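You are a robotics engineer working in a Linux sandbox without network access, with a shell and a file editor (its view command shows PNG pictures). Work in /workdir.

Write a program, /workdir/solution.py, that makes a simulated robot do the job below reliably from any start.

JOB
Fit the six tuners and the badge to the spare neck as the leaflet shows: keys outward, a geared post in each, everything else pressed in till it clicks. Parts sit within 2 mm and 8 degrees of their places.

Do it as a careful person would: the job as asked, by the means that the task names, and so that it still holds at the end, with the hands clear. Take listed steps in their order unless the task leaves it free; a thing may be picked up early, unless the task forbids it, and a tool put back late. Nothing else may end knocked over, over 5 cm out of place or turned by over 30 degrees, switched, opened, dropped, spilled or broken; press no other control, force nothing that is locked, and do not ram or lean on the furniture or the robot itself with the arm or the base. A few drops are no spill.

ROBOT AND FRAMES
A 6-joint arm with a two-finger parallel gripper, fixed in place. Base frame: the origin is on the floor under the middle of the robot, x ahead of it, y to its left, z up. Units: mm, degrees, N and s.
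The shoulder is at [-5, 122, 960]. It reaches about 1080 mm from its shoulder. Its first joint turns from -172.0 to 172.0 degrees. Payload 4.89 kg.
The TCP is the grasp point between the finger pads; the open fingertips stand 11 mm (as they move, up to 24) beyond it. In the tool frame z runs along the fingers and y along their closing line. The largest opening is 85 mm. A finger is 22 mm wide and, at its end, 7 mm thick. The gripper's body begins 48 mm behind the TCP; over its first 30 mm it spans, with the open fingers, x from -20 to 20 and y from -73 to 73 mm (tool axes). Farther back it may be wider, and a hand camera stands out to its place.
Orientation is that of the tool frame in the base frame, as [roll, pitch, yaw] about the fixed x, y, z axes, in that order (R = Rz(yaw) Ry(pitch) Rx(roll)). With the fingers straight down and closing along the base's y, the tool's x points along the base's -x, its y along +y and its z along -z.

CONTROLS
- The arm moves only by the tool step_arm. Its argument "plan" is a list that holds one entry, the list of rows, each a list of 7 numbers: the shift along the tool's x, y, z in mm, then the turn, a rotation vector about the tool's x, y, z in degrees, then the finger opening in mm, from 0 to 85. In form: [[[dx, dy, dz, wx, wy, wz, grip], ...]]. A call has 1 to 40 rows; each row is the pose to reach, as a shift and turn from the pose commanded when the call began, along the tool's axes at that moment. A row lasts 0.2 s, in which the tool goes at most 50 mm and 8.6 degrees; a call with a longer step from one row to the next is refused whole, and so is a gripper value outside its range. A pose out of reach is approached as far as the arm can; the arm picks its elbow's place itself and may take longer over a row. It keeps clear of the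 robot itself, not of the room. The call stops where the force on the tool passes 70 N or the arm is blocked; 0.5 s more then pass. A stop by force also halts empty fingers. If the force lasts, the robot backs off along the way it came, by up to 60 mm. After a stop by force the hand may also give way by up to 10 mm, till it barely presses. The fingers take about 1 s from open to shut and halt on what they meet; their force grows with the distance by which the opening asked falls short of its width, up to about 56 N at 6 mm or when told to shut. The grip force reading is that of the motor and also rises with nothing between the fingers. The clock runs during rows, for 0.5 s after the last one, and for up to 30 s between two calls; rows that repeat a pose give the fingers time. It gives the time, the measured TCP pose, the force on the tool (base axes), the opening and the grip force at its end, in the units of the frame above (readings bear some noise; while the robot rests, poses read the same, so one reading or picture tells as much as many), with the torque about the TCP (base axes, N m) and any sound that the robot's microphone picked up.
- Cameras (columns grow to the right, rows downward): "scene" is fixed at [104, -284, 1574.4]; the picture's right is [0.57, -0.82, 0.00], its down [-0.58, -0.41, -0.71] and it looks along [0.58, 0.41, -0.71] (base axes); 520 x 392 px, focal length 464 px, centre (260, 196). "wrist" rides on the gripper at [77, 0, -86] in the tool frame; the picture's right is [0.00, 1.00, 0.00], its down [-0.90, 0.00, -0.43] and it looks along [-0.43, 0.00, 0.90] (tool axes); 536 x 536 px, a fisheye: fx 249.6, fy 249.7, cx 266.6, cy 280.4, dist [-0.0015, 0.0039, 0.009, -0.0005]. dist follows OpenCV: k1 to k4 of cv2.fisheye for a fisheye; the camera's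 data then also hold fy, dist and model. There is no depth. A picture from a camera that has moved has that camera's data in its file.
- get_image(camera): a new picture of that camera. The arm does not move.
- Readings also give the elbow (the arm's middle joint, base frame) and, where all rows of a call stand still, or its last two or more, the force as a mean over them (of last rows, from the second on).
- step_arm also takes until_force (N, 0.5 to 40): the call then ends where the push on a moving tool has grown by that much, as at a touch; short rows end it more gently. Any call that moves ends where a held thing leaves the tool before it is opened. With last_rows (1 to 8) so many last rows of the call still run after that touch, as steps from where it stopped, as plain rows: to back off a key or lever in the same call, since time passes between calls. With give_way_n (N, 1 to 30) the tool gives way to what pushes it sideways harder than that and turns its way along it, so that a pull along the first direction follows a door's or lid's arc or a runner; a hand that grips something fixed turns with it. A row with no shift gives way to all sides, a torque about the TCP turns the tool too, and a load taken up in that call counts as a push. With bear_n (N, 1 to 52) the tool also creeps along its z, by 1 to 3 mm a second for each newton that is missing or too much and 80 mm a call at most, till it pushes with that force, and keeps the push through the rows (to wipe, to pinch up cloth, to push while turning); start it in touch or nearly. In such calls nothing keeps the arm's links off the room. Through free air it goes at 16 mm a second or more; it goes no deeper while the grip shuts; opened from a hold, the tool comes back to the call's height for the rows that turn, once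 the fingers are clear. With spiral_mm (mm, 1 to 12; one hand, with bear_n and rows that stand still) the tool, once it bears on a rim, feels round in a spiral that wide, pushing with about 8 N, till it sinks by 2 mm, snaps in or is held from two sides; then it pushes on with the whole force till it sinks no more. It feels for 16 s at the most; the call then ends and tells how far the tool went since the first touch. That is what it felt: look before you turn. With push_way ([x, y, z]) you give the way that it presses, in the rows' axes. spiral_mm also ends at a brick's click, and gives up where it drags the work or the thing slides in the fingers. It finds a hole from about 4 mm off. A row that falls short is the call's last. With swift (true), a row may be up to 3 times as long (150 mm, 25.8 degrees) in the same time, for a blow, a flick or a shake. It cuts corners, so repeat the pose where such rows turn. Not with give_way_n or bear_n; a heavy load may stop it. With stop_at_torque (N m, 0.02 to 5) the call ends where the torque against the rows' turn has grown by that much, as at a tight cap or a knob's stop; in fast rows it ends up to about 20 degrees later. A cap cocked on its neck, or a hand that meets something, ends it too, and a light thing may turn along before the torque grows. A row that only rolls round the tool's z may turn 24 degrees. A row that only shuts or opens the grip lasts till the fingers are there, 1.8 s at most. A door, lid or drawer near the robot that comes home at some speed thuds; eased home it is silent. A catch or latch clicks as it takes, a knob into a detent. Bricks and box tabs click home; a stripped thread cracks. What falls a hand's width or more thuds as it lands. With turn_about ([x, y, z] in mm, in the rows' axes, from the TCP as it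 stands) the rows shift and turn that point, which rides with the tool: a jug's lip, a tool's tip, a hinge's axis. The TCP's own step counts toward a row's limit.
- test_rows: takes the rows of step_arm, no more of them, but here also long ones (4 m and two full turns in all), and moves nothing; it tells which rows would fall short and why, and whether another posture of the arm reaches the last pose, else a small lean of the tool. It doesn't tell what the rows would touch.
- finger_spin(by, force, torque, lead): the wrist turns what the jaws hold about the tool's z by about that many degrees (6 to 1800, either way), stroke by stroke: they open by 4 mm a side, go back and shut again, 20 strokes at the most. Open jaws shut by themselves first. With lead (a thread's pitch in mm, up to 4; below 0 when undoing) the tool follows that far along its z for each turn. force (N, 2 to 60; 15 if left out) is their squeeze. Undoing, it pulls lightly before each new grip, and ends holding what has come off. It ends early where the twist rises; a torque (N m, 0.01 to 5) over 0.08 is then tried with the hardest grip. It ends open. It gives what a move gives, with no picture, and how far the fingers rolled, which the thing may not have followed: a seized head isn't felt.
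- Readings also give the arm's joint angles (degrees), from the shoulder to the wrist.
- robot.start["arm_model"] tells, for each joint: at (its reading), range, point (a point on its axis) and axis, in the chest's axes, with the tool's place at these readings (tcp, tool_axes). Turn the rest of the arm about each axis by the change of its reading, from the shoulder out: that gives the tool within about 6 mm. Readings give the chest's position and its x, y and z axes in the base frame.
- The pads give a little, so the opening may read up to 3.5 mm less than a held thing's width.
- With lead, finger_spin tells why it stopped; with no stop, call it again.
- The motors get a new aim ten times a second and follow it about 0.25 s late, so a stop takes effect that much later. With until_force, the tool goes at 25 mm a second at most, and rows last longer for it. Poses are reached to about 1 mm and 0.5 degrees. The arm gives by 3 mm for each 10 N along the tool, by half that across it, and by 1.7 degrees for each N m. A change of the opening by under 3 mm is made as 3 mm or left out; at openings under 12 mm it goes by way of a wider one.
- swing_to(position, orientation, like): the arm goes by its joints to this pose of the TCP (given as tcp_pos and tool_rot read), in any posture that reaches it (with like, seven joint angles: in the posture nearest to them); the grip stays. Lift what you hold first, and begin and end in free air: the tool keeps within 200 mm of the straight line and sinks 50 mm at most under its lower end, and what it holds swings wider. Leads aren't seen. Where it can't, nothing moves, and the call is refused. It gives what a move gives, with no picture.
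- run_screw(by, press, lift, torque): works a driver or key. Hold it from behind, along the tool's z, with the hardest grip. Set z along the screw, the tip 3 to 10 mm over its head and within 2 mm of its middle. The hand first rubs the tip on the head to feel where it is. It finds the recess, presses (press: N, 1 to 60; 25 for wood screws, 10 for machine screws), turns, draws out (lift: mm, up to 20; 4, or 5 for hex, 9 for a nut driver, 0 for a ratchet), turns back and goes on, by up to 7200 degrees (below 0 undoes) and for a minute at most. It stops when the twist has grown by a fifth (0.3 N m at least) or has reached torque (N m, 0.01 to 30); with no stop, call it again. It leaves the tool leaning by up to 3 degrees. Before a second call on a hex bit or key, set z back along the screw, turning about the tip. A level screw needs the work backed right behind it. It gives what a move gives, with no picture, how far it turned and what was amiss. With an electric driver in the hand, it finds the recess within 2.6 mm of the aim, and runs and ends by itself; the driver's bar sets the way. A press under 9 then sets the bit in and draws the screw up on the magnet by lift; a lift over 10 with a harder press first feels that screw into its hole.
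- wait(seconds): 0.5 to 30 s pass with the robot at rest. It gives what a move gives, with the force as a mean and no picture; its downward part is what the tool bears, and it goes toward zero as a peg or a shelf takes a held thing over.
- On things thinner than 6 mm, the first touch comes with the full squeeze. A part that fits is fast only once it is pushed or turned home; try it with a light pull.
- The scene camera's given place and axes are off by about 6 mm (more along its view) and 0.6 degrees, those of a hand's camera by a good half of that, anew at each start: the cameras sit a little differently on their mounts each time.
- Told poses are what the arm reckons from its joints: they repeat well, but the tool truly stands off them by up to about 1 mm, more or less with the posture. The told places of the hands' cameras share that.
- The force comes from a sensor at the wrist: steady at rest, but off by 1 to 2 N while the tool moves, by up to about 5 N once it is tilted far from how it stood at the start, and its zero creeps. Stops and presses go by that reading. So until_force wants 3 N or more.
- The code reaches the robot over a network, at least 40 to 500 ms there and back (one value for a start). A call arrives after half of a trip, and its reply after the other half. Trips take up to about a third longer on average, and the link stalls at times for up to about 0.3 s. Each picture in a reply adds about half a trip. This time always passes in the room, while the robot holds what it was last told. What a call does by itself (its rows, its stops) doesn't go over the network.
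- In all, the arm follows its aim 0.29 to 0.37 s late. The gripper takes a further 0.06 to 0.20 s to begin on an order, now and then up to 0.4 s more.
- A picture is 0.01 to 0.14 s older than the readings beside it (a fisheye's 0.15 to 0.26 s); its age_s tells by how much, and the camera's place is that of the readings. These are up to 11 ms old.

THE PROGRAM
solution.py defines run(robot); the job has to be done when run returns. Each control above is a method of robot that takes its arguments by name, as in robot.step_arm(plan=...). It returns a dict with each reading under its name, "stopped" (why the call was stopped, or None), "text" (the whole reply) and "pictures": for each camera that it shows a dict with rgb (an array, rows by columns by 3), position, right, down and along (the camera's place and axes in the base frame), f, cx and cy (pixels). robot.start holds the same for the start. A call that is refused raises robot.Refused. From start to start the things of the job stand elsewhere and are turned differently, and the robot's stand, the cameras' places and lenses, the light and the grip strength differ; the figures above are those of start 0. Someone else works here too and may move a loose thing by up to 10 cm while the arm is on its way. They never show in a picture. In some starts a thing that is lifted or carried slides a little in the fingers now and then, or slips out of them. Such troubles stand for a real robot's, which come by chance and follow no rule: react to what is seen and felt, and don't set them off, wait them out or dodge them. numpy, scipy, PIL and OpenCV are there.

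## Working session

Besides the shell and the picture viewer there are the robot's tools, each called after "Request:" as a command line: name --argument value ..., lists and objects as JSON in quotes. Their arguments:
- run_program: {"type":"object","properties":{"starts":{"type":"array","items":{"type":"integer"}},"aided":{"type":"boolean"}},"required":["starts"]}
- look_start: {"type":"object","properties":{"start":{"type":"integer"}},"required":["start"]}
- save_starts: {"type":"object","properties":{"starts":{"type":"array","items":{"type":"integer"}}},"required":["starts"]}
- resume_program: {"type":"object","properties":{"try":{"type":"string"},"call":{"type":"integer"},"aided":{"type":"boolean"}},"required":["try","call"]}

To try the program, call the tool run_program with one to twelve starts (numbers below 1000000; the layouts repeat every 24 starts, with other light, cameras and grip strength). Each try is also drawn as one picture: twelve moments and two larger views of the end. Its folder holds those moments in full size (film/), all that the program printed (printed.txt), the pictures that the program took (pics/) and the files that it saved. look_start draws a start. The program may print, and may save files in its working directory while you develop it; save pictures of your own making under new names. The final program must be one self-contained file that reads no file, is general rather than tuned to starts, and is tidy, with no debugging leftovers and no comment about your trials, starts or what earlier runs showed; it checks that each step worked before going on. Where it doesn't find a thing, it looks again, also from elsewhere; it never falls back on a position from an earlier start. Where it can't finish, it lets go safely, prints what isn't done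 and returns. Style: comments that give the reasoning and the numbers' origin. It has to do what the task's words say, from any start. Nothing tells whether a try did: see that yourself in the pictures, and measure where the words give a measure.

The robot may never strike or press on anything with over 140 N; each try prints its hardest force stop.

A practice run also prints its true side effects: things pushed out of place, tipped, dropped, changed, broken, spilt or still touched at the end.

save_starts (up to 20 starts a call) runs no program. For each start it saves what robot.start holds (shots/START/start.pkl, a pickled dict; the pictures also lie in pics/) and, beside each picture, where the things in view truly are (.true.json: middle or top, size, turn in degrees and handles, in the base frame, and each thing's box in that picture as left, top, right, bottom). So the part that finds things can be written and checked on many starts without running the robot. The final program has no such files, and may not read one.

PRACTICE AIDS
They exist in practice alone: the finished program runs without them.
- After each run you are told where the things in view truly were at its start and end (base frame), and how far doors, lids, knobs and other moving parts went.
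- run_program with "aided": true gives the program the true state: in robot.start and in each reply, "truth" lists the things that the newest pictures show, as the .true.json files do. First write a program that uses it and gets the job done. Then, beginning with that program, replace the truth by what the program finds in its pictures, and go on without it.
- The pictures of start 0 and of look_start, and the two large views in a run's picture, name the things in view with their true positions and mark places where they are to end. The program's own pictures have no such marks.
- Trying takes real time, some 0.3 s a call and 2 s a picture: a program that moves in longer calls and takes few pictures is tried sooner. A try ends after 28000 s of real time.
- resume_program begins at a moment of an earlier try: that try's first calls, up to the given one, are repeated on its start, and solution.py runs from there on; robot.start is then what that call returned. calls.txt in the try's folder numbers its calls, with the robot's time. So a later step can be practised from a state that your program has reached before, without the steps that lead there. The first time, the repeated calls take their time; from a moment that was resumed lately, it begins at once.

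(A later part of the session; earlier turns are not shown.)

```bash
cd /workdir && cat src/70_planning.py
```

```text
# ---------------------------------------------------------------- planning

class Cloud:
    """Surface points in small bundles, so that most of them need not be tested one by one."""

    def __init__(self, *groups):
        """Each group is (points, margin); the margin covers the gaps between the points."""
        bundles = [(bundle, margin) for points, margin in groups for bundle in self.split(points)]
        self.points, self.margins = (np.array(column) for column in zip(*bundles))
        self.centres = (self.points.min(1) + self.points.max(1)) / 2
        self.radii = np.linalg.norm(self.points - self.centres[:, None], axis=2).max(1) + self.margins

    def split(self, points, size=40):
        if len(points) <= size:
            return [np.resize(points, (size, 3))]
        order = np.argsort(points[:, np.ptp(points, axis=0).argmax()])
        return [bundle for half in np.array_split(points[order], 2) for bundle in self.split(half)]

    def lowest(self, frames):
        return (carry(frames, self.points.reshape(-1, 3))[..., 2] - np.repeat(self.margins, self.points.shape[1])).min(1)

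    def clearance(self, frames, solids, enough):
        """For each frame, the least distance to the solids, capped at enough."""
        least = np.full(len(frames), float(enough))
        centres = carry(frames, self.centres)
        reach = (np.linalg.norm(self.centres, axis=1) + self.radii).max() + enough
        for solid in solids:
            near = np.flatnonzero((least > 2 * GRAZE) & (solid.distance(frames[:, :3, 3]) < reach))
            if len(near):
                rows, bundles = np.nonzero(solid.distance(centres[near]) - self.radii < least[near, None])
                gaps = solid.distance(carry(frames[near[rows]], self.points[bundles])).min(1) - self.margins[bundles]
                np.minimum.at(least, near[rows], gaps)
        return least


@functools.cache
def hand_cloud(opening, slim=0):
    return Cloud(*zip((shape.surface for shape in hand(opening)), (0, 2 - slim / 2, 5 - slim)))


@functools.cache
def part_cloud(kind):
    return Cloud((kind.surface, 0))


def crowding(clearance):
    """The cost of a clearance. Under 1 mm, the arm's own error, the fingers may graze: a last resort."""
    return np.where(clearance < GRAZE, np.inf, 7 / np.maximum(clearance, 1) + 20 * np.maximum(1 - clearance, 0))


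APPROACH = 30  # the last stretch to and from a grip runs along the fingers
GRAZE = -1.5   # the arm gives this much under a push of 5 to 10 N
OPEN = 50      # with this much room round a part, any grip will do
SAFE = 78      # height over the bench for travel; the tallest thing, a fitted cap, stands 67 high


def gaping(width):
    """The opening with which to approach: 4.5 mm to spare on each side, three times the usual error."""
    return width + 9 if width else 0


def uprighting(rise):
    """The cost of a part whose axis rises by this sine. A grip rights it by 50 degrees; 90 more take another."""
    return np.maximum(np.degrees(np.arccos(np.clip(rise, -1, 1))) - 22, 0) / 3


@functools.cache
def fates(kind):
    """What it costs to let a part go on the bench with each of SIGHTS pointing up."""
    # It rolls the way that lowers its centre of mass fastest; the mean of its surface is near that.
    levers, ups = kind.surface.mean(0) - kind.hull, SIGHTS
    for _ in range(600):
        heights = ups @ levers.T
        touching = np.exp((heights - heights.max(1, keepdims=True)) / 0.1)
        ups = unit(ups - 0.002 * touching @ levers / touching.sum(1, keepdims=True))
    fall = (SIGHTS @ levers.T).max(1) - heights.max(1)
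    # One that leans backward is so barely balanced that it counts as lying on its back.
    costs = uprighting(np.where(ups[:, 2] < -0.2, -1, ups[:, 2]))
    # The part may be 13 degrees off in the fingers.
    alike = SIGHTS @ SIGHTS.T > np.cos(np.radians(13))
    return alike @ costs / alike.sum(1) + fall / 2


def raised(frames, heights, grips):
    """For each grip, the tool poses that hold the part at these heights over the frames, and what the fall costs."""
    targets = np.concatenate([shifted(frames, height * EZ) for height in heights])
    costs = np.repeat(0.5 * (np.array(heights) - heights[0]), len(frames))
    return targets @ grips[:, None], np.tile(costs, (len(grips), 1))


class Pinch:
    """Tool poses in a part's frame that grip it across one width, and what each costs in itself.

    The fingers close along the y of any of the frames, on a piece of the part, and spare the others. They may
    lean, so that a part that lies askew goes in upright. They meet it on two lines, skew mm to either side.
    """

    def __init__(self, width, frames, piece, others, skew=0):
        self.width = round(width)
        tip = fingertip(self.width)
        # Each end of the piece is approached from its own half of the directions.
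        end, lean, aside, depth = lattice([0, 1], np.arange(-90, 91, 10), [-7.5, -4, 0, 4, 7.5], [1, 2.5, 4, 5.5, 7]).T
        anchors = EZ * np.where(end, piece.high - 4, piece.low + 4)[:, None]
        tools = pose(anchors, turn(EY * (180 * end + lean)[:, None])) @ pose(np.c_[-aside, 0 * aside, depth - tip])
        lines = carry(inverse(tools), lattice([-skew, skew], [0], np.arange(piece.low + 0.125, piece.high, 0.25)))
        padded = (abs(lines[..., 0]) < 10.5) & (lines[..., 2] < tip - 0.5)
        # The more of the lines the pads cover, the less the part can swivel.
        length = np.minimum(0.25 * padded.reshape(len(tools), 2, -1).sum(2).min(1), 15)
        firm = length >= 4
        tools = (frames[:, None] @ tools[firm]).reshape(-1, 4, 4)
        costs = np.tile(22 / length[firm] + (aside[firm] / 8) ** 2, len(frames))
        room = np.minimum(*(hand_cloud(opening).clearance(tools, others, 4) for opening in (self.width, gaping(self.width))))
        self.tools, self.costs = tools[room > 1], (costs + 0.6 * (crowding(room) - crowding(4)))[room > 1]


@functools.cache
def round_pinch(kind, piece, spin):
    others = kind.solids[2:] if piece is kind.wall else [solid for solid in kind.solids if solid is not piece]
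    return Pinch(2 * piece.radius, flat_pose(0, 0, 0, spin) @ SPINS[:None if kind.keyed else 1], piece, others)


def level_pinch(thing, piece):
    """A pinch on a round piece, with its steps round the part so placed that one has both fingertips equally low."""
    x, y, z = thing.frame[2, :3]
    return round_pinch(thing.shape, piece, 3 * round(np.degrees(np.arctan2(y, x)) / 3) % 15 if abs(z) < 0.99 else 0)


@functools.cache
def key_pinches(kind):
    """Pinches across a tuner's key, and from its flat end to the back of the cup. The cup's back is at x = 0."""
    key, (_, (half, widest), (_, end)) = kind.solids[4], KEY
    x, back = key.corners[:, 0].mean(), -kind.wall.radius
    others = [solid for solid in kind.solids[1:] if solid is not key]
    return [Pinch(2 * half, flat_pose(x, widest, 0, 90) @ SPINS[::12], key, others),
            Pinch(end - back, flat_pose(3 * np.sign(x), (end + back) / 2, 0) @ SPINS[::12], key, others, skew=3)]


@dataclasses.dataclass
class Plan:
    cost: float = np.inf
    pick: np.ndarray = None    # the tool's pose as it grips
    target: np.ndarray = None  # the part's frame as it is let go
    width: int = 0             # between the pads; 0 if the shut fingers drag the part


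class Planner:
    def __init__(self, arm, bench):
        self.arm, self.bench = arm, bench
        self.hub = bench.frame @ tool_pose((-130, 30, 220))  # well clear of everything
        self.failed = []  # tool poses of grips that did not work
        self.slim = 0     # how much is taken off the generous outlines of the gripper's body and the arm

    def room(self, tools, opening, solids, enough):
        """The hand's and the arm's clearance at each pose; below 0 where it is out of reach."""
        _, fine, links = self.arm.linkage.solve(tools)
        least = np.full(len(tools), 2 * GRAZE)
        if fine.any():
            # The wrist's and the forearm's housings are under 55 mm in radius.
            arm = np.min([solid.distance(links[fine]).min(1) for solid in solids], 0) - 55 + self.slim
            cloud = hand_cloud(round(opening), self.slim)
            least[fine] = np.minimum(arm, cloud.clearance(tools[fine], solids, enough))
        return least

    def height(self, frames, shape):
        """How far the shape's lowest point is over the bench."""
        return (frames[..., 2, :3] @ shape.hull.T).min(-1) + frames[..., 2, 3] - self.bench.frame[2, 3]

    def aloft(self, tools, load=None):
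        """The tool poses raised until the fingers, open or shut, and their load are at a safe height."""
        lowest = np.minimum(self.height(tools, hand(85)[0]), self.height(tools, hand(13)[0]))
        if load:
            lowest = np.minimum(lowest, self.height(tools @ load.frame, load.shape))
        return shifted(tools, EZ * np.maximum(SAFE - lowest, 0)[..., None])

    def turning(self, tools):
        """How many degrees the last joint must turn to get there, and whether it is in reach."""
        joints, fine, _ = self.arm.linkage.solve(tools)
        return abs(joints[..., 5] - self.arm.linkage.solve(self.arm.tool)[0][5]), fine

    def effort(self, tools, width, easy_tilt):
        """What a pose costs before its neighbours are minded: its tilt, and the turn to get there."""
        tilts = angle(tools[..., :3, 2], -EZ)
        costs = np.full(tilts.shape, np.inf)
        # Tilted further, the gripper's body would come down on the bench.
        live = tilts < 63
        live[live] = self.height(tools[live], hand(gaping(width))[0]) > 0.9
        turns, fine = self.turning(tools[live])
        fine &= self.turning(self.aloft(tools[live]))[1]
        costs[live] = np.where(fine, (tilts[live] / easy_tilt) ** 2 + turns / 150, np.inf)
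        return costs

    def crowded(self, tools, costs, width, solids):
        """These costs, with that of the room round the fingers: open, shut, and on their ways in and out."""
        live = np.isfinite(costs)
        tools, least = tools[live], np.full(live.sum(), 7.0)
        back = tools @ pose(-APPROACH * EZ)
        trials = [(poses, gaping(width)) for poses in (tools, back, self.aloft(back))]
        for poses, opening in trials + [(tools, width), (shifted(tools, 25 * EZ), width)] * bool(width):
            fits = least > GRAZE
            if fits.any():
                least[fits] = np.minimum(least[fits], self.room(poses[fits], opening, solids, 7))
        costs = costs.copy()
        costs[live] += crowding(least)
        return costs

    def setbacks(self, tools):
        """The cost of being within 15 mm and about 25 degrees of grips that did not work."""
        return sum(10 * (np.linalg.norm((tools - failed)[..., :3, :] / (0.4, 0.4, 0.4, 15), axis=-2).max(-1) < 1)
                   for failed in self.failed)

    def grasp(self, thing, pinch, placings, easy_tilt, best):
        """The best way to grip the thing and let it go again, if it beats the best so far.

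        For each grip, placings gives the tool poses in which the part may be let go, and their costs.
        """
        solids, spins = self.bench.solids(but=[thing]), thing.shape.spins
        picks = thing.frame @ spins @ pinch.tools[:, None]
        pick_costs = self.effort(picks, pinch.width, 35) + self.setbacks(picks) + pinch.costs[:, None]
        least = 2 * crowding(7)
        usable = pick_costs.min(1) + least < best.cost
        picks, pick_costs = picks[usable], pick_costs[usable]
        places, place_costs = placings(pinch.tools[usable])
        place_costs += self.effort(places, pinch.width, easy_tilt)
        # Clearances are slow to work out, so the grips are tried in order of their lower bounds.
        bounds = pick_costs.min(1) + place_costs.min(1) + least
        order, size = np.argsort(bounds), 240 // len(spins)
        for batch in (order[k:k + size] for k in range(0, len(order), size)):
            if bounds[batch[0]] >= best.cost:
                break
            here = self.crowded(picks[batch], pick_costs[batch], pinch.width, solids)
            so_far = here.min(1)[:, None] + place_costs[batch]
            worth = (so_far + crowding(7) < best.cost) & (so_far <= np.sort(so_far)[:, :32].max(1, keepdims=True))
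            totals = self.crowded(places[batch], np.where(worth, so_far, np.inf), pinch.width, solids)
            k, j = np.unravel_index(totals.argmin(), totals.shape)
            if totals[k, j] < best.cost:
                pick = picks[batch[k], here[k].argmin()]
                best = Plan(totals[k, j], pick, places[batch[k], j] @ inverse(pick) @ thing.frame, pinch.width)
        return best

    def fitting(self, thing, seat):
        """The best way to take the thing straight to its seat."""
        kind = thing.shape
        # The fingers are wider than the cup, so they let a post go with its gear over the rim, more so if they lean.
        # The badge is thin; they may meet the head once its stem is well in.
        heights = {POST: (10.5, 17), BADGE: (2.5,)}.get(kind, (0,))
        placings = functools.partial(raised, seat @ kind.spins, heights)
        return self.grasp(thing, level_pinch(thing, kind.wall), placings, 15, Plan())

    def setting_aside(self, thing, limit=np.inf):
        """The best way to lay the thing in the open, more upright if it needs that, for under this cost."""
        bench, kind, best = self.bench, thing.shape, Plan(limit)
        holes = [hole for hole in bench.sockets(POST) if all(one.distance(hole + 4 * EZ) > 12 for one in bench.loose)]
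        if kind is POST and holes:
            frames = (pose(np.array(holes))[:, None] @ SPINS[::2]).reshape(-1, 4, 4)
            best = self.grasp(thing, level_pinch(thing, kind.wall), functools.partial(raised, frames, [6]), 35, best)
        # A part that has room already gains little from being moved, unless it ends more upright.
        roomy = self.openness(thing.middle[None], bench.solids(but=[thing]), OPEN)[0] >= OPEN
        outcomes = fates(kind) + 20 * (roomy & (fates(kind) > uprighting(thing.frame[2, 2]) - 3))
        spots = self.free_spots([thing])
        for pinch in [level_pinch(thing, wall) for wall in kind.solids[:2]] + (key_pinches(kind) if kind.keyed else []):
            placings = functools.partial(self.releases, kind, outcomes, spots, pinch.width)
            best = self.grasp(thing, pinch, placings, 35, best)
        return Plan() if best.pick is None else best

    def releases(self, kind, outcomes, spots, width, grips):
        """For each grip, the tool poses at these spots from which the part settles best, and their costs."""
        tilts = np.arange(-42, 63, 4)
        stances = np.array([tool_pose((0, 0, 0), 0, tilt) for tilt in tilts])
        ups = np.einsum("gij,tj->gti", grips[:, :3, :3], stances[:, 2, :3])
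        # The TCP's height as the part touches the bench, and as the hand comes within 2 mm of it.
        resting = (ups * grips[:, None, :3, 3]).sum(2) - (ups @ kind.hull.T).min(2)
        heights = np.maximum(resting, 2 - hand_cloud(gaping(width), self.slim).lowest(stances))
        costs = outcomes[(ups @ SIGHTS.T).argmax(2)] + (heights - resting) / 2
        chosen = np.argsort(costs + (tilts / 35) ** 2)[:, :4:3]
        heights, costs = (np.take_along_axis(values, chosen, 1) for values in (heights, costs))
        stands = (pose(spots[:, :3])[:, None] @ SPINS[::2]).reshape(-1, 4, 4)
        tools = stands @ shifted(stances[chosen], heights[..., None] * EZ)[:, :, None]
        # The next grip comes from the part's upper side, where the hand has most room and reach if that faces the robot.
        tops = (tools @ inverse(grips)[:, None, None])[..., :3, :3] @ kind.ups[0]
        away = (tops * unit((stands[:, :3, 3] - self.arm.linkage.base) * (1, 1, 0))).sum(-1)
        costs = costs[..., None] + 6 * np.maximum(away + 0.7, 0) + np.repeat(spots[:, 3], len(SPINS[::2]))
        return tools.reshape(-1, 2 * len(stands), 4, 4), costs.reshape(-1, 2 * len(stands))

    def laying_down(self, load, width):
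        """The frame in which to let go of a part that is in the hand already."""
        kind, grips = load.shape, inverse(load.frame)[None]
        (tools,), (costs,) = self.releases(kind, fates(kind), self.free_spots([]), width, grips)
        costs += self.effort(tools, width, 35)
        return tools[np.lexsort([costs, self.crowded(tools, costs, width, self.bench.solids())])[0]] @ load.frame

    def dragging(self, thing):
        """Where the shut fingertips can bear on the thing, and where they then draw it to get it into the open."""
        solids = self.bench.solids(but=[thing])
        points = carry(thing.frame, thing.shape.surface)
        # Points that face up, off the edges; the highest in each 6 mm square.
        tops = points[thing.distance(points - 2.5 * EZ) < -1.5]
        tops = tops[np.argsort(-tops[:, 2])]
        tops = tops[np.unique(np.rint(tops[:, :2] / 6), axis=0, return_index=True)[1]]
        # A tilted fingertip bears with its rear edge.
        stances = np.array([tool_pose((0, 0, 0), yaw, tilt) @ pose((-11 * np.sign(tilt), 0, -fingertip(0)))
                            for yaw, tilt in lattice(np.arange(0, 360, 15), np.arange(-36, 49, 12))])
        tools = np.concatenate([shifted(stances, top) for top in tops])
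        costs = self.effort(tools, 0, 35) + self.setbacks(tools) + np.repeat(
            (points[:, 2].max() - tops[:, 2]) / 4 + np.linalg.norm(tops - thing.middle, axis=1) / 10, len(stances))
        costs = self.crowded(tools, costs, 0, solids)
        order = np.argsort(costs)[:min(np.isfinite(costs).sum(), 60)]
        tools, costs = tools[order], costs[order]
        shifts = np.concatenate([SPINS[:, :3, 0] * far for far in (20, 35, 55)])
        shifts = shifts[self.passable(thing, shifts + 2 * EZ, 2 * EZ, solids)]
        # It is the round wall that has to come into the open.
        gains = self.openness(carry(thing.frame, np.zeros(3)) + shifts, solids, OPEN) - np.linalg.norm(shifts, axis=1) / 6
        # Dragging is less sure than a grip, and it topples a post that stands on its gear.
        costs += 45 + uprighting(thing.frame[2, 2]) + 35 * (thing.shape is POST and abs(thing.frame[2, 2]) > 0.9)
        best = Plan()
        for k in np.argsort(-gains)[:12 * bool(len(tools))]:
            room = np.min([self.room(shifted(tools, share * shifts[k]), 0, solids, 7) for share in (0.3, 0.6, 1)], 0)
            totals = costs + crowding(room) + (OPEN - gains[k]) / 4
            if totals.min() < best.cost:
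                best = Plan(totals.min(), tools[totals.argmin()], shifted(thing.frame, shifts[k]))
        return best

    def tamping(self, point):
        """The best upright pose in which the shut fingertips touch this point, or None."""
        tools = tool_pose(point + EZ * fingertip(0)) @ SPINS
        costs = self.crowded(shifted(tools, 4 * EZ), self.effort(shifted(tools, 4 * EZ), 0, 15), 0, self.bench.solids())
        return tools[costs.argmin()] if costs.min() < np.inf else None

    def passable(self, thing, ends, starts, solids):
        """Whether the thing can move straight between these offsets without getting tighter than it lies."""
        steps = starts + (ends - starts) * np.linspace(0, 1, 13)[:, None, None]
        frames = pose(thing.frame[:3, 3] + steps.reshape(-1, 3), thing.frame[:3, :3])
        room = part_cloud(thing.shape).clearance(frames, solids[1:], 1.5).reshape(steps.shape[:2])
        return room.min(0) > np.maximum(room[0], -2) - 0.5

    def way_out(self, thing, tool, width):
        """Two offsets to pass before the part is lifted: a little up, then sideways.

        That frees it from under an overhang, and leaves the bench's edge, over which a part would be lost if it fell.
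        """
        solids = self.bench.solids(but=[thing])
        shifts = np.vstack([np.zeros(3)] + [SPINS[::2, :3, 0] * far for far in (8, 16, 26, 40, 65, 100)])
        # Just off the ground, or over the tray or the rack; in any case out of its socket.
        rises = np.maximum([3, 25, 45], (thing.shape.lead + 5) * self.bench.in_socket(thing))
        rises = np.repeat(rises, len(shifts))[:, None] * EZ
        ends = rises + np.tile(shifts, (3, 1))
        stops = 0 * ends + 1.5 * EZ, rises, ends, ends * (1, 1, 0) + 70 * EZ
        blocked = sum(~self.passable(thing, end, start, solids) for start, end in zip(stops, stops[1:]))
        offsets = np.stack([(rises + ends) / 2, ends, ends + 15 * EZ, ends + 35 * EZ])
        room = self.room(pose(tool[:3, 3] + offsets.reshape(-1, 3), tool[:3, :3]), width, solids, 4)
        inland = self.bench.local(thing.middle + np.stack([rises, ends]))[..., 0] - EDGE
        peril = np.maximum(120 - inland, 0) / 15
        costs = (20 * blocked + np.minimum(crowding(room.reshape(4, -1).min(0)), 60) + peril[1]
                 + rises[:, 2] / SAFE * peril[0] + np.linalg.norm(ends, axis=1) / 40)
        return rises[costs.argmin()], ends[costs.argmin()]

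    def openness(self, points, solids, enough):
        """How much room there is over these places. The bench's edge counts at 0.7 of its distance."""
        points = points * (1, 1, 0) + (self.bench.frame[2, 3] + np.array([10, 35, 60]))[:, None, None] * EZ
        room = np.min([solid.distance(points).min(0) for solid in solids[1:]], 0)
        return np.minimum(np.minimum(room, enough), 0.7 * (self.bench.local(points[0])[:, 0] - EDGE))

    def free_spots(self, but):
        """Three open places to lay a part down, as rows of x, y, z and cost. A hand that leans wants 85 mm of room."""
        spots = carry(self.bench.frame, lattice(np.arange(-215, -70, 10), np.arange(-130, 520, 10), [0]))
        far = np.maximum(np.linalg.norm(spots - self.arm.linkage.base, axis=1) - 850, 0)
        costs, chosen = (85 - self.openness(spots, self.bench.solids(but), 85) + far / 3) / 6, []
        for _ in range(3):
            chosen.append(np.r_[spots[costs.argmin()], costs.min()])
            costs[np.linalg.norm(spots - chosen[-1][:3], axis=1) < 100] = np.inf
        return np.array(chosen) - (0, 0, 0, chosen[0][3])

    def route(self, goal, load=None):
        """Waypoints to the goal that keep the arm, the hand and its load clear, or None."""
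        start, opening = self.arm.aim, np.clip(self.arm.width, 0, 85)
        # A floor over the parts also clears those that have not been seen.
        solids = self.bench.solids() + [box((-300, 425), (-700, 690), (0, 52)).placed(self.bench.frame)]
        hub = self.hub[:3, 3]

        def room(tools):
            least = self.room(tools, opening, solids, 10)
            return np.minimum(least, part_cloud(load.shape).clearance(tools @ load.frame, solids, 10)) if load else least

        def detours(tool):
            return [[]] + [[shifted(tool, share * (hub - tool[:3, 3]) + 20 * EZ)] for share in (0.12, 0.4, 1)]

        needed = min(room(np.array([start, goal])).min(), 10) - 1.5
        ways = sorted(itertools.product(enumerate(detours(start)), ([], [self.hub]), enumerate(detours(goal))),
                      key=lambda way: way[0][0] + way[2][0] + 5 * len(way[1]))
        for (_, first), middle, (_, last) in ways:
            stops = [start, *first, *middle, *last, goal]
            tools = np.concatenate([self.arm.linkage.path(a, b, 12) for a, b in zip(stops, stops[1:])])
            if room(tools).min() > max(needed, -1.5):
                return stops[1:]
        return None

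    def outlook(self, point, distance, bearing, avoid):
        """A safe tool pose that shows the point clear of the fingers, or None.

        It is as nearly upright as may be, faces about this bearing, and keeps 55 mm from the eyes to avoid.
        """
        axes = np.array([tool_pose((0, 0, 0), yaw_of(self.bench.frame) + bearing + yaw, tilt)[:3, :3]
                         for yaw, tilt in lattice(np.arange(0, 360, 15), [0, -15, 12, 24, 36, 46])])
        offsets = lattice([5, 40], [0, 45, -45], [distance, distance + 35])
        tools = self.aloft(pose(point - np.einsum("aij,oj->aoi", axes, offsets), axes[:, None]).reshape(-1, 4, 4))
        costs = np.linalg.norm(turn_of(axes[0].T @ axes), axis=1)[:, None] + np.abs(offsets - offsets[0]).sum(1) / 3
        eyes = (tools @ self.arm.mount)[:, :3, 3]
        good = self.turning(tools)[1]
        for eye in avoid:
            good &= np.linalg.norm(eyes - eye, axis=1) > 55
        order = np.argsort(np.where(good, costs.ravel(), np.inf))[:good.sum()]
        solids, hiders = self.bench.solids(), self.bench.hiders(point)
        for batch in (order[k:k + 30] for k in range(0, len(order), 30)):
            for k in batch[self.room(tools[batch], 85, solids, 12) > 10]:
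                if not hidden(point, eyes[k], hiders):
                    return tools[k]
        return None
```

```bash
cd /workdir && cat src/75_worker.py src/80_job.py
```

```text
# ---------------------------------------------------------------- the hand's work

def between_pads(kind, frame):
    """A part's frame in the tool's, once the flat pads have centred its round wall."""
    axes = swing(frame[:3, 2], frame[:3, 2] * (1, 0, 1)) @ frame[:3, :3]
    return pose(carry(frame, kind.pivot) * (1, 0, 1) - axes @ kind.pivot, axes)


class Worker:
    """Looking, taking and putting. Each step checks its outcome and raises Setback if it is wrong."""

    def __init__(self, arm, bench):
        self.arm, self.bench, self.planner = arm, bench, Planner(arm, bench)
        self.load, self.width = None, 0  # the part in the hand, in the tool's frame, and its width there
        self.lost = []                   # parts that have gone astray, each where it was last known

    def ill_held(self):
        # The pads give by up to 3.5 mm.
        return self.load is not None and not -4 < self.arm.width - self.width < 2.5

    def check_load(self):
        if self.ill_held():
            raise Setback(f"the {self.load.shape.name} is not in the fingers as it should be")

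    def move(self, *goals):
        stopped = self.arm.move(*goals)
        self.check_load()
        if stopped:
            raise Setback(stopped)

    def feel(self, *goals, force=5, pace=2.0):
        """Creep through the goals until something is touched. Returns how far it fell short.

        At 2 mm a row the arm's lag lets it run on by 3 mm, which it yields under 10 N.
        """
        self.arm.move(*goals, pace=pace, until_force=force)
        self.check_load()
        return np.linalg.norm(self.arm.tool[:3, 3] - goals[-1][:3, 3])

    def press(self, force, rows=None, **options):
        """Bear straight down."""
        way = self.arm.aim[:3, :3].T @ -EZ
        self.arm.send([self.arm.aim] * 5 if rows is None else rows, bear_n=force, push_way=way.tolist(), **options)
        self.check_load()

    def travel(self, goal):
        stops = self.planner.route(goal, self.load)
        if stops is None:
            raise Setback("there is no clear way")
        self.move(*stops)

    def back_off(self):
        """From wherever a step ended, get the hand to a safe height. It keeps only a part that it holds well."""
        if self.ill_held():
            self.lost.append(self.let_go())
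        # After a hard push the arm has up to 27 mm of spring to undo, so the first move may fall short.
        for _ in range(2):
            if self.planner.aloft(self.arm.aim, self.load)[2, 3] > self.arm.aim[2, 3] + 3:
                back = self.arm.aim if self.load else self.arm.aim @ pose(-APPROACH * EZ)
                self.arm.move(back, self.planner.aloft(back, self.load), pace=10)

    def look_at(self, point, distance=72, bearings=(-110, 0, 110)):
        """Views of the point, one along each bearing, as far as they can be had.

        A disc that is seen from one side only looks the same as one tilted the other way.
        """
        views = []
        for bearing in bearings:
            goal = self.planner.outlook(point, distance, bearing, [view.eye for view in views])
            stops = None if goal is None else self.planner.route(goal)
            if stops:
                self.move(*stops)
                if self.arm.opening < 85:
                    self.arm.grip(85)
                views.append(self.arm.look())
        return views

    def approach(self, thing, plan):
        """Bring the fingers to the planned pose at a loose part. Returns the part's frame as it then shows."""
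        kind, back = thing.shape, plan.pick @ pose(-APPROACH * EZ)
        self.arm.grip(gaping(plan.width))
        self.travel(self.planner.aloft(back))
        if self.feel(back, force=8, pace=5) > 3:
            raise Setback(f"something is in the way to the {kind.name}")
        # A last look from this posture cancels the arm's own error, and shows if the part has been moved.
        # One view cannot tell the height, so that is kept.
        score, frame = refine(kind, thing.frame, [self.arm.look()], hiders=self.bench.hiders(thing.middle),
                              slack=(2, 2, 0.02, 0.02, 0.02, 3))
        if score < 0.3 * thing.score:
            raise Setback(f"the {kind.name} is no longer where it was")
        pick = frame @ inverse(thing.frame) @ plan.pick
        if self.feel(pick @ pose(-APPROACH / 2 * EZ), pick) > 3:
            raise Setback(f"the fingers met something on their way to the {kind.name}")
        return frame

    def take(self, thing, plan):
        """Grip a loose part and lift it."""
        kind = thing.shape
        frame = self.approach(thing, plan)
        self.arm.grip(0)
        self.bench.loose.remove(thing)
        held = inverse(self.arm.tool) @ frame
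        by_wall = plan.width == round(2 * kind.wall.radius)
        self.load = Thing(kind, between_pads(kind, held) if by_wall else held, thing.score)
        self.width = plan.width
        self.check_load()
        stops = [shifted(self.arm.aim, offset) for offset in self.planner.way_out(thing, self.arm.aim, plan.width)]
        if self.feel(*stops, self.planner.aloft(stops[-1], self.load), force=20, pace=5) > 5:
            self.lost.append(self.let_go())
            raise Setback(f"the {kind.name} is caught on something")

    def drag(self, thing, plan):
        """Draw a part into the open under the shut fingertips, whose rubber holds it better than the bench does."""
        frame, shift = self.approach(thing, plan), (plan.target - thing.frame)[:3, 3]
        self.press(8)
        self.press(8, self.arm.linkage.path(self.arm.aim, shifted(self.arm.aim, shift), 3))
        self.bench.loose.remove(thing)
        self.bench.loose.append(Thing(thing.shape, shifted(frame, shift), thing.score))
        self.back_off()

    def regard_load(self, doubtful):
        """Measure how the part sits in the fingers, as it may have slid or swivelled.

        Shifts along the line of sight hardly show. The pads let it turn about their closing line and its own axis.
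        """
        kind, frame = self.load.shape, self.load.frame
        view, tool = self.arm.look(), self.arm.tool
        sight = unit((self.load.middle - self.arm.mount[:3, 3]) * (1, 0, 1))
        axes = block_diag(*(tool[:3, :3] @ np.array([np.cross(EY, way), EY, way]).T for way in (sight, frame[:3, 2])))
        # A post's faint shaft misleads a wide search, so that waits until there is doubt.
        slips = lattice([0, -3, 3, -6, 6], [0, -8, 8, -16, 16])[:None if doubtful or kind is not POST else 1]
        fits = [refine(kind, shifted(tool @ swivelled(kind, frame, swivel * EY), slide * axes[:3, 0]), [view],
                       slack=(3, 0.1, 0.5, 0.1, 2 if kind.keyed else 0.5, 5), axes=axes)[1] for slide, swivel in slips]
        # A slip has to fit clearly better than none, the more so the plainer the part's outline is.
        merits = np.array([support(kind, fit, [view]) for fit in fits])
        merits[0] += (0.1 if kind.keyed else 0.6) * abs(merits[0])
        self.load = Thing(kind, between_pads(kind, inverse(tool) @ fits[merits.argmax()]), self.load.score)

    def short_of(self, target):
        """How far the load is over this frame."""
        return (self.arm.tool @ self.load.frame - target)[2, 3]

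    def hover(self, target):
        """Carry the load to a safe height over the target frame."""
        over = shifted(target, EZ * (self.load.shape.lead + 6))
        self.travel(self.planner.aloft(over @ inverse(self.load.frame), self.load))

    def lower(self, target):
        """Take the load straight down until it is at the target frame or touches."""
        goal = target @ inverse(self.load.frame)
        self.feel(shifted(goal, EZ * (self.load.shape.lead + 6)), goal)

    def let_go(self):
        """Open the fingers. Returns the part where it was let go."""
        thing = Thing(self.load.shape, self.arm.tool @ self.load.frame, self.load.score)
        self.load = None
        self.arm.grip(min(gaping(max(self.width, self.arm.width)), 85))
        return thing

    def twist(self, target):
        """Turn a tuner to and fro under a light push until its pin, which allows 1.5 degrees, drops into its hole."""
        pivot = pose((self.arm.tool @ self.load.frame)[:3, 3])
        for by in (2.5, -5, 7.5, -10):
            if not 2.7 < self.short_of(target) < 7.5:
                return
            turns = pose(axes=turn(EZ * by * np.minimum(np.arange(1, 10) / 6, 1)[:, None]))
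            self.press(8, pivot @ turns @ inverse(pivot) @ self.arm.aim)

    def insert(self, target, within):
        """Get the load into its hole, to within so many mm of the target frame, feeling round for it if need be."""
        for again in (False, True):
            self.hover(target)
            self.regard_load(again)
            self.lower(target)
            # A harder push on the rim would swivel the part in the fingers.
            if self.short_of(target) > min(within, 3):
                self.press(10, spiral_mm=5 if again else 3)
            if self.load.shape.keyed:
                self.twist(target)
            if self.arm.clicked or self.short_of(target) < within:
                return
            self.back_off()
            if not self.load:
                break
        raise Setback("the part does not go in")

    def set_aside(self, target):
        """Lay the load on the bench, or stand a post in the rack."""
        if self.load.shape is POST and self.bench.in_socket(Thing(POST, target)):
            self.insert(target, 26)
        else:
            self.hover(target)
            self.lower(target)
        self.bench.loose.append(self.let_go())
        self.back_off()

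    def tamp(self, thing):
        """Press a part home with the shut fingertips, as a grip slides before a stiff fit gives."""
        touch = self.planner.tamping(carry(thing.frame, EZ * thing.shape.bounds[1, 2]))
        if touch is None:
            raise Setback(f"there is no room to press the {thing.shape.name} home")
        self.arm.grip(0)
        self.travel(self.planner.aloft(shifted(touch, 10 * EZ)))
        self.feel(touch)
        # The fits take up to 45 N, and the push takes a second to build up.
        self.press(52, [self.arm.aim] * 10)
        self.back_off()


# ---------------------------------------------------------------- the job

def locate(arm):
    """Find the neck and calibrate the hand's camera on it. Returns (the neck's frame, the views taken)."""
    def look_from(neck, eye, yaw=0, tilt=0):
        goal = neck @ tool_pose((0, 0, 0), yaw, tilt)
        goal[:3, 3] = carry(neck, eye) - goal[:3, :3] @ arm.mount[:3, 3]
        if not arm.linkage.solve(goal)[1]:
            return []
        stopped = arm.move(goal)
        if stopped:
            raise Setback(stopped)
        return [arm.look()]

    # The neck's contrast is 0.45 or more; the red carpet reaches 0.25.
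    contrast, neck = find_neck([View(picture) for picture in arm.robot.start["pictures"].values()])
    for along in (60, -40, 160):
        if contrast < 0.3:
            neck = flat_pose(*(arm.linkage.base + (700, along, 0))[:2], BENCH_HEIGHT)
        contrast, neck = find_neck(look_from(neck, (-120, along, 320)) or [arm.look()])
        if contrast < 0.3:
            continue
        views = []
        for yaw, tilt, height in ((0, 0, 210), (60, 22, 175), (75, 0, 195), (140, 0, 195), (0, -12, 220),
                                  (-140, 0, 195), (-75, 0, 195), (-60, 22, 175), (0, 25, 165)):
            views += look_from(neck, turn(EZ * yaw) @ (-45 - 1.5 * tilt, 0, height) - 15 * EY, yaw, tilt)
        holes = max((find_holes(neck, view, 60) for view in views[:3]), key=lambda found: found[0])[1]
        solution = calibrate(views, flat_pose(*holes[:3, 3], yaw_of(holes)), arm.mount)
        if solution:
            neck, arm.mount = solution
            return neck, views
    raise Setback("the neck was not found")


class Job:
    def __init__(self, arm, neck):
        self.arm, self.bench = arm, Bench(neck)
        self.worker = Worker(arm, self.bench)
        self.planner = self.worker.planner
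        # Each new search looks from another side, so that glare and shadows fall elsewhere.
        self.bearings = itertools.cycle((0, 100, -100))

    def sweep(self, points, bearing):
        """One view of each of these points of the bench that lies in the open."""
        return [view for point in points[self.bench.free(points)]
                for view in self.worker.look_at(point, 135, [bearing])]

    def survey(self, views=()):
        """Look the whole bench over, in rows close enough for every place to show in several views."""
        bench, views, ys, bearing = self.bench, list(views), np.arange(-330, 500, 135), next(self.bearings)
        for rows in ([(-65, ys[::-1]), (-195, ys)], [(65, ys[::-1]), (180, ys)]):
            for x, row in rows:
                views += self.sweep(carry(bench.frame, lattice([x], row, [0])), bearing)
            # The far rows pass near the leaflet, so it is looked for before them too.
            bench.find_fixtures(views)
        bench.loose = []
        bench.find_parts(views, [kind for kind in KINDS if bench.vacant(kind)])
        bench.find_parts(views, [kind for kind in KINDS if bench.lacks(kind)], thorough=True)

    def search_for(self, thing):
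        """Look for a part, lying any way, within 130 mm of where it was: it may have been moved by 100."""
        bench, kind = self.bench, thing.shape
        # One that left the fingers over its seat may well have fallen in.
        if any(self.finish(kind, seat) for seat in bench.vacant(kind)
               if np.linalg.norm((seat[:3, 3] - thing.frame[:3, 3])[:2]) < 15):
            return
        x, y, _ = bench.local(thing.middle)
        views = self.worker.look_at(carry(bench.frame, (x, y, 20)), 90, (-110, 110))
        views += self.sweep(carry(bench.frame, lattice([x - 70, x + 70], [y - 100, y, y + 100], [0])), 0)
        if bench.fixtures_stand(views):
            bench.find_parts(views, [kind], thing.middle, 130, thorough=True)
            bench.admit([bench.fit(thing, views)])
        else:
            self.survey(views)

    def inspect(self, thing):
        """Look closely from three sides. Returns the part as it really lies."""
        bench = self.bench
        bench.tried.append(thing.middle)
        found = bench.identify(thing, self.worker.look_at(thing.top))
        bench.loose.remove(thing)
        if found:
            bench.loose = [other for other in bench.loose if not other.overlaps(found)] + [found]
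        if not found or found.shape is not thing.shape:
            # One that never was clear is not worth a search.
            if thing.score > CLEAR + 0.05:
                self.worker.lost.append(thing)
            raise Setback(f"there is no {thing.shape.name} where one was expected")
        return found

    def choose(self, kind):
        """The most promising loose part of this kind. One on or by the head comes first, as it is in the way."""
        bench = self.bench
        if all(bench.tries(thing) % 4 == 3 for thing in bench.parts(kind)):
            self.survey()
        return max(bench.parts(kind), default=None,
                   key=lambda thing: bench.promise(thing) + 0.5 * (HEAD_HOLES.distance(bench.local(thing.middle)) < 50))

    def plan(self, thing, seat, detour):
        """The plans to fit the part, and to move it to a better place, with the detour's cost added to that."""
        planner = self.planner
        # In a tight corner, the outlines of the hand and the arm are drawn ever closer.
        for planner.slim in (0, 4, 8, 12):
            fitting = Plan() if seat is None else planner.fitting(thing, seat)
            # No move costs less than 6.
            moving = planner.setting_aside(thing, fitting.cost - detour) if fitting.cost - detour > 6 else Plan()
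            if min(fitting.cost - detour, moving.cost) > 30:
                moving = min(moving, planner.dragging(thing), key=lambda plan: plan.cost)
            moving.cost += detour
            if min(fitting.cost, moving.cost) < np.inf:
                return fitting, moving
        raise Setback(f"there is no room to grip the {thing.shape.name}")

    def bring(self, thing, seat, detour):
        """Fit the part. If that is harder by more than the detour, or no seat is given, move it to a better place."""
        worker, planner = self.worker, self.planner
        fitting, moving = self.plan(thing, seat, detour)
        plan = moving if moving.cost < fitting.cost else fitting
        planner.failed.append(plan.pick)
        if not plan.width:
            worker.drag(thing, plan)
            return
        worker.take(thing, plan)
        planner.failed.pop()
        if plan is moving:
            worker.set_aside(plan.target)
        else:
            self.seat_load(seat, plan.target)

    def seat_load(self, seat, target):
        """Put the part in the hand into its seat, and see it home."""
        worker, kind = self.worker, self.worker.load.shape
        # With 9 of its shaft's 36 mm in the bore, a post drops home by itself. A click is due 2 mm short of the seat.
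        worker.insert(target, (27 if kind is POST else 3.5) - (target - seat)[2, 3])
        if kind is not POST and not self.arm.clicked:
            worker.press(30)  # what a grip can push without sliding
        thing = worker.let_go()
        worker.back_off()
        if not self.finish(kind, seat, overhead=True):
            worker.lost.append(thing)
            raise Setback(f"the {kind.name} is not in its seat")

    def finish(self, kind, seat, overhead=False):
        """If a part is in this seat, press it home where it still needs that. Returns whether it is then fitted."""
        bench, thing = self.bench, Thing(kind, seat, CLEAR)
        if kind is POST or not self.arm.clicked:
            if not (overhead and bench.shows_seated(kind, seat, [self.arm.look()])
                    or bench.shows_seated(kind, seat, self.worker.look_at(thing.top))):
                return False
        if kind is not POST:
            # One that clicks while it is cocked pops out as the hand leaves, and takes another push.
            for _ in range(3):
                if not self.arm.clicked:
                    self.worker.tamp(thing)
            if not self.arm.clicked:
                bench.loose.append(thing)
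                raise Setback(f"the {kind.name} does not click, and has to be set in anew")
        self.arm.clicked = False
        bench.fitted.append(thing)
        bench.loose = [other for other in bench.loose if not other.overlaps(thing)]
        return True

    def free_hand(self):
        """Get the hand to a safe height, and empty."""
        worker = self.worker
        worker.back_off()
        if worker.load:
            worker.set_aside(self.planner.laying_down(worker.load, worker.width))

    def persist(self, step, done, tries):
        """Repeat a step until it is done, recovering from setbacks. Returns whether it got done."""
        for attempt in range(tries):
            try:
                self.free_hand()
                while self.worker.lost:
                    self.search_for(self.worker.lost.pop())
                if not done():
                    step(attempt)
                if done():
                    return True
            except Setback as setback:
                print(f"Setback: {setback}.")
        return False

    def clear_head(self):
        """Move away the parts that would be hard to grip under the fitted keys."""
        bench = self.bench
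        tuners = [Thing(kind, seat) for kind in (TREBLE, BASS) for seat in bench.vacant(kind)]

        @functools.cache
        def covered(thing):
            if min(tuner.distance(np.r_[thing.middle[:2], tuner.middle[2]]) for tuner in tuners) > 35:
                return False
            bench.fitted = tuners
            # An easy grip costs about 8.
            plan = self.planner.setting_aside(thing, 13 + uprighting(thing.frame[2, 2]))
            bench.fitted = []
            return plan.pick is None

        def step(_):
            thing = min(filter(covered, bench.loose), key=lambda thing: self.planner.setting_aside(thing).cost)
            self.bring(self.inspect(thing), None, 0)

        self.persist(step, lambda: not any(map(covered, bench.loose)), 10)

    def fit_one(self, kind):
        """Fill one more seat with a part of this kind."""
        bench, count = self.bench, len(self.bench.fitted)

        def step(attempt):
            thing = self.choose(kind)
            if thing and (attempt < 5 or attempt % 5):
                self.bring(self.inspect(thing), bench.vacant(kind)[0], 10 + 2 * attempt)
            elif not any(self.finish(kind, seat) for seat in bench.vacant(kind)) and not thing:
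                raise Setback(f"no loose {kind.name} is to be seen")

        if not self.persist(step, lambda: len(bench.fitted) > count, 30):
            raise Setback(f"a {kind.name} could not be fitted")

    def go_over(self):
        """If a pop has not been made good, press the parts again until it is. A push on a cap reaches its tuner."""
        due = sum(thing.shape is not POST for thing in self.bench.fitted)
        tops = itertools.cycle(thing for thing in self.bench.fitted if thing.shape in (CAP, BADGE))
        if not self.persist(lambda _: self.worker.tamp(next(tops)), lambda: self.arm.clicks >= due, 14):
            raise Setback("a part has come loose and does not click again")

    def do(self, views):
        self.persist(lambda _: self.survey(views), lambda: self.bench.loose, 3)
        self.clear_head()
        for kind in KINDS:
            while self.bench.vacant(kind):
                self.fit_one(kind)
        self.go_over()

    def withdraw(self):
        """Lay down what the hand may still hold, and take it clear of the work."""
        self.worker.lost = []
        hub = self.planner.hub
        self.persist(lambda _: self.worker.travel(hub),
                     lambda: np.linalg.norm((self.arm.tool - hub)[:3, 3]) < 10, 4)


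def run(robot):
    arm = Arm(robot)
    try:
        neck, views = locate(arm)
    except Setback as setback:
        print(f"Nothing is fitted: {setback}.")
        return
    job = Job(arm, neck)
    try:
        job.do(views)
        print("All parts are fitted.")
    except Setback as setback:
        undone = [f"{len(job.bench.vacant(kind))} x {kind.name}" for kind in KINDS if job.bench.vacant(kind)]
        print(f"Stopping: {setback}. Not fitted: {', '.join(undone) or 'that part'}.")
    finally:
        job.withdraw()
```

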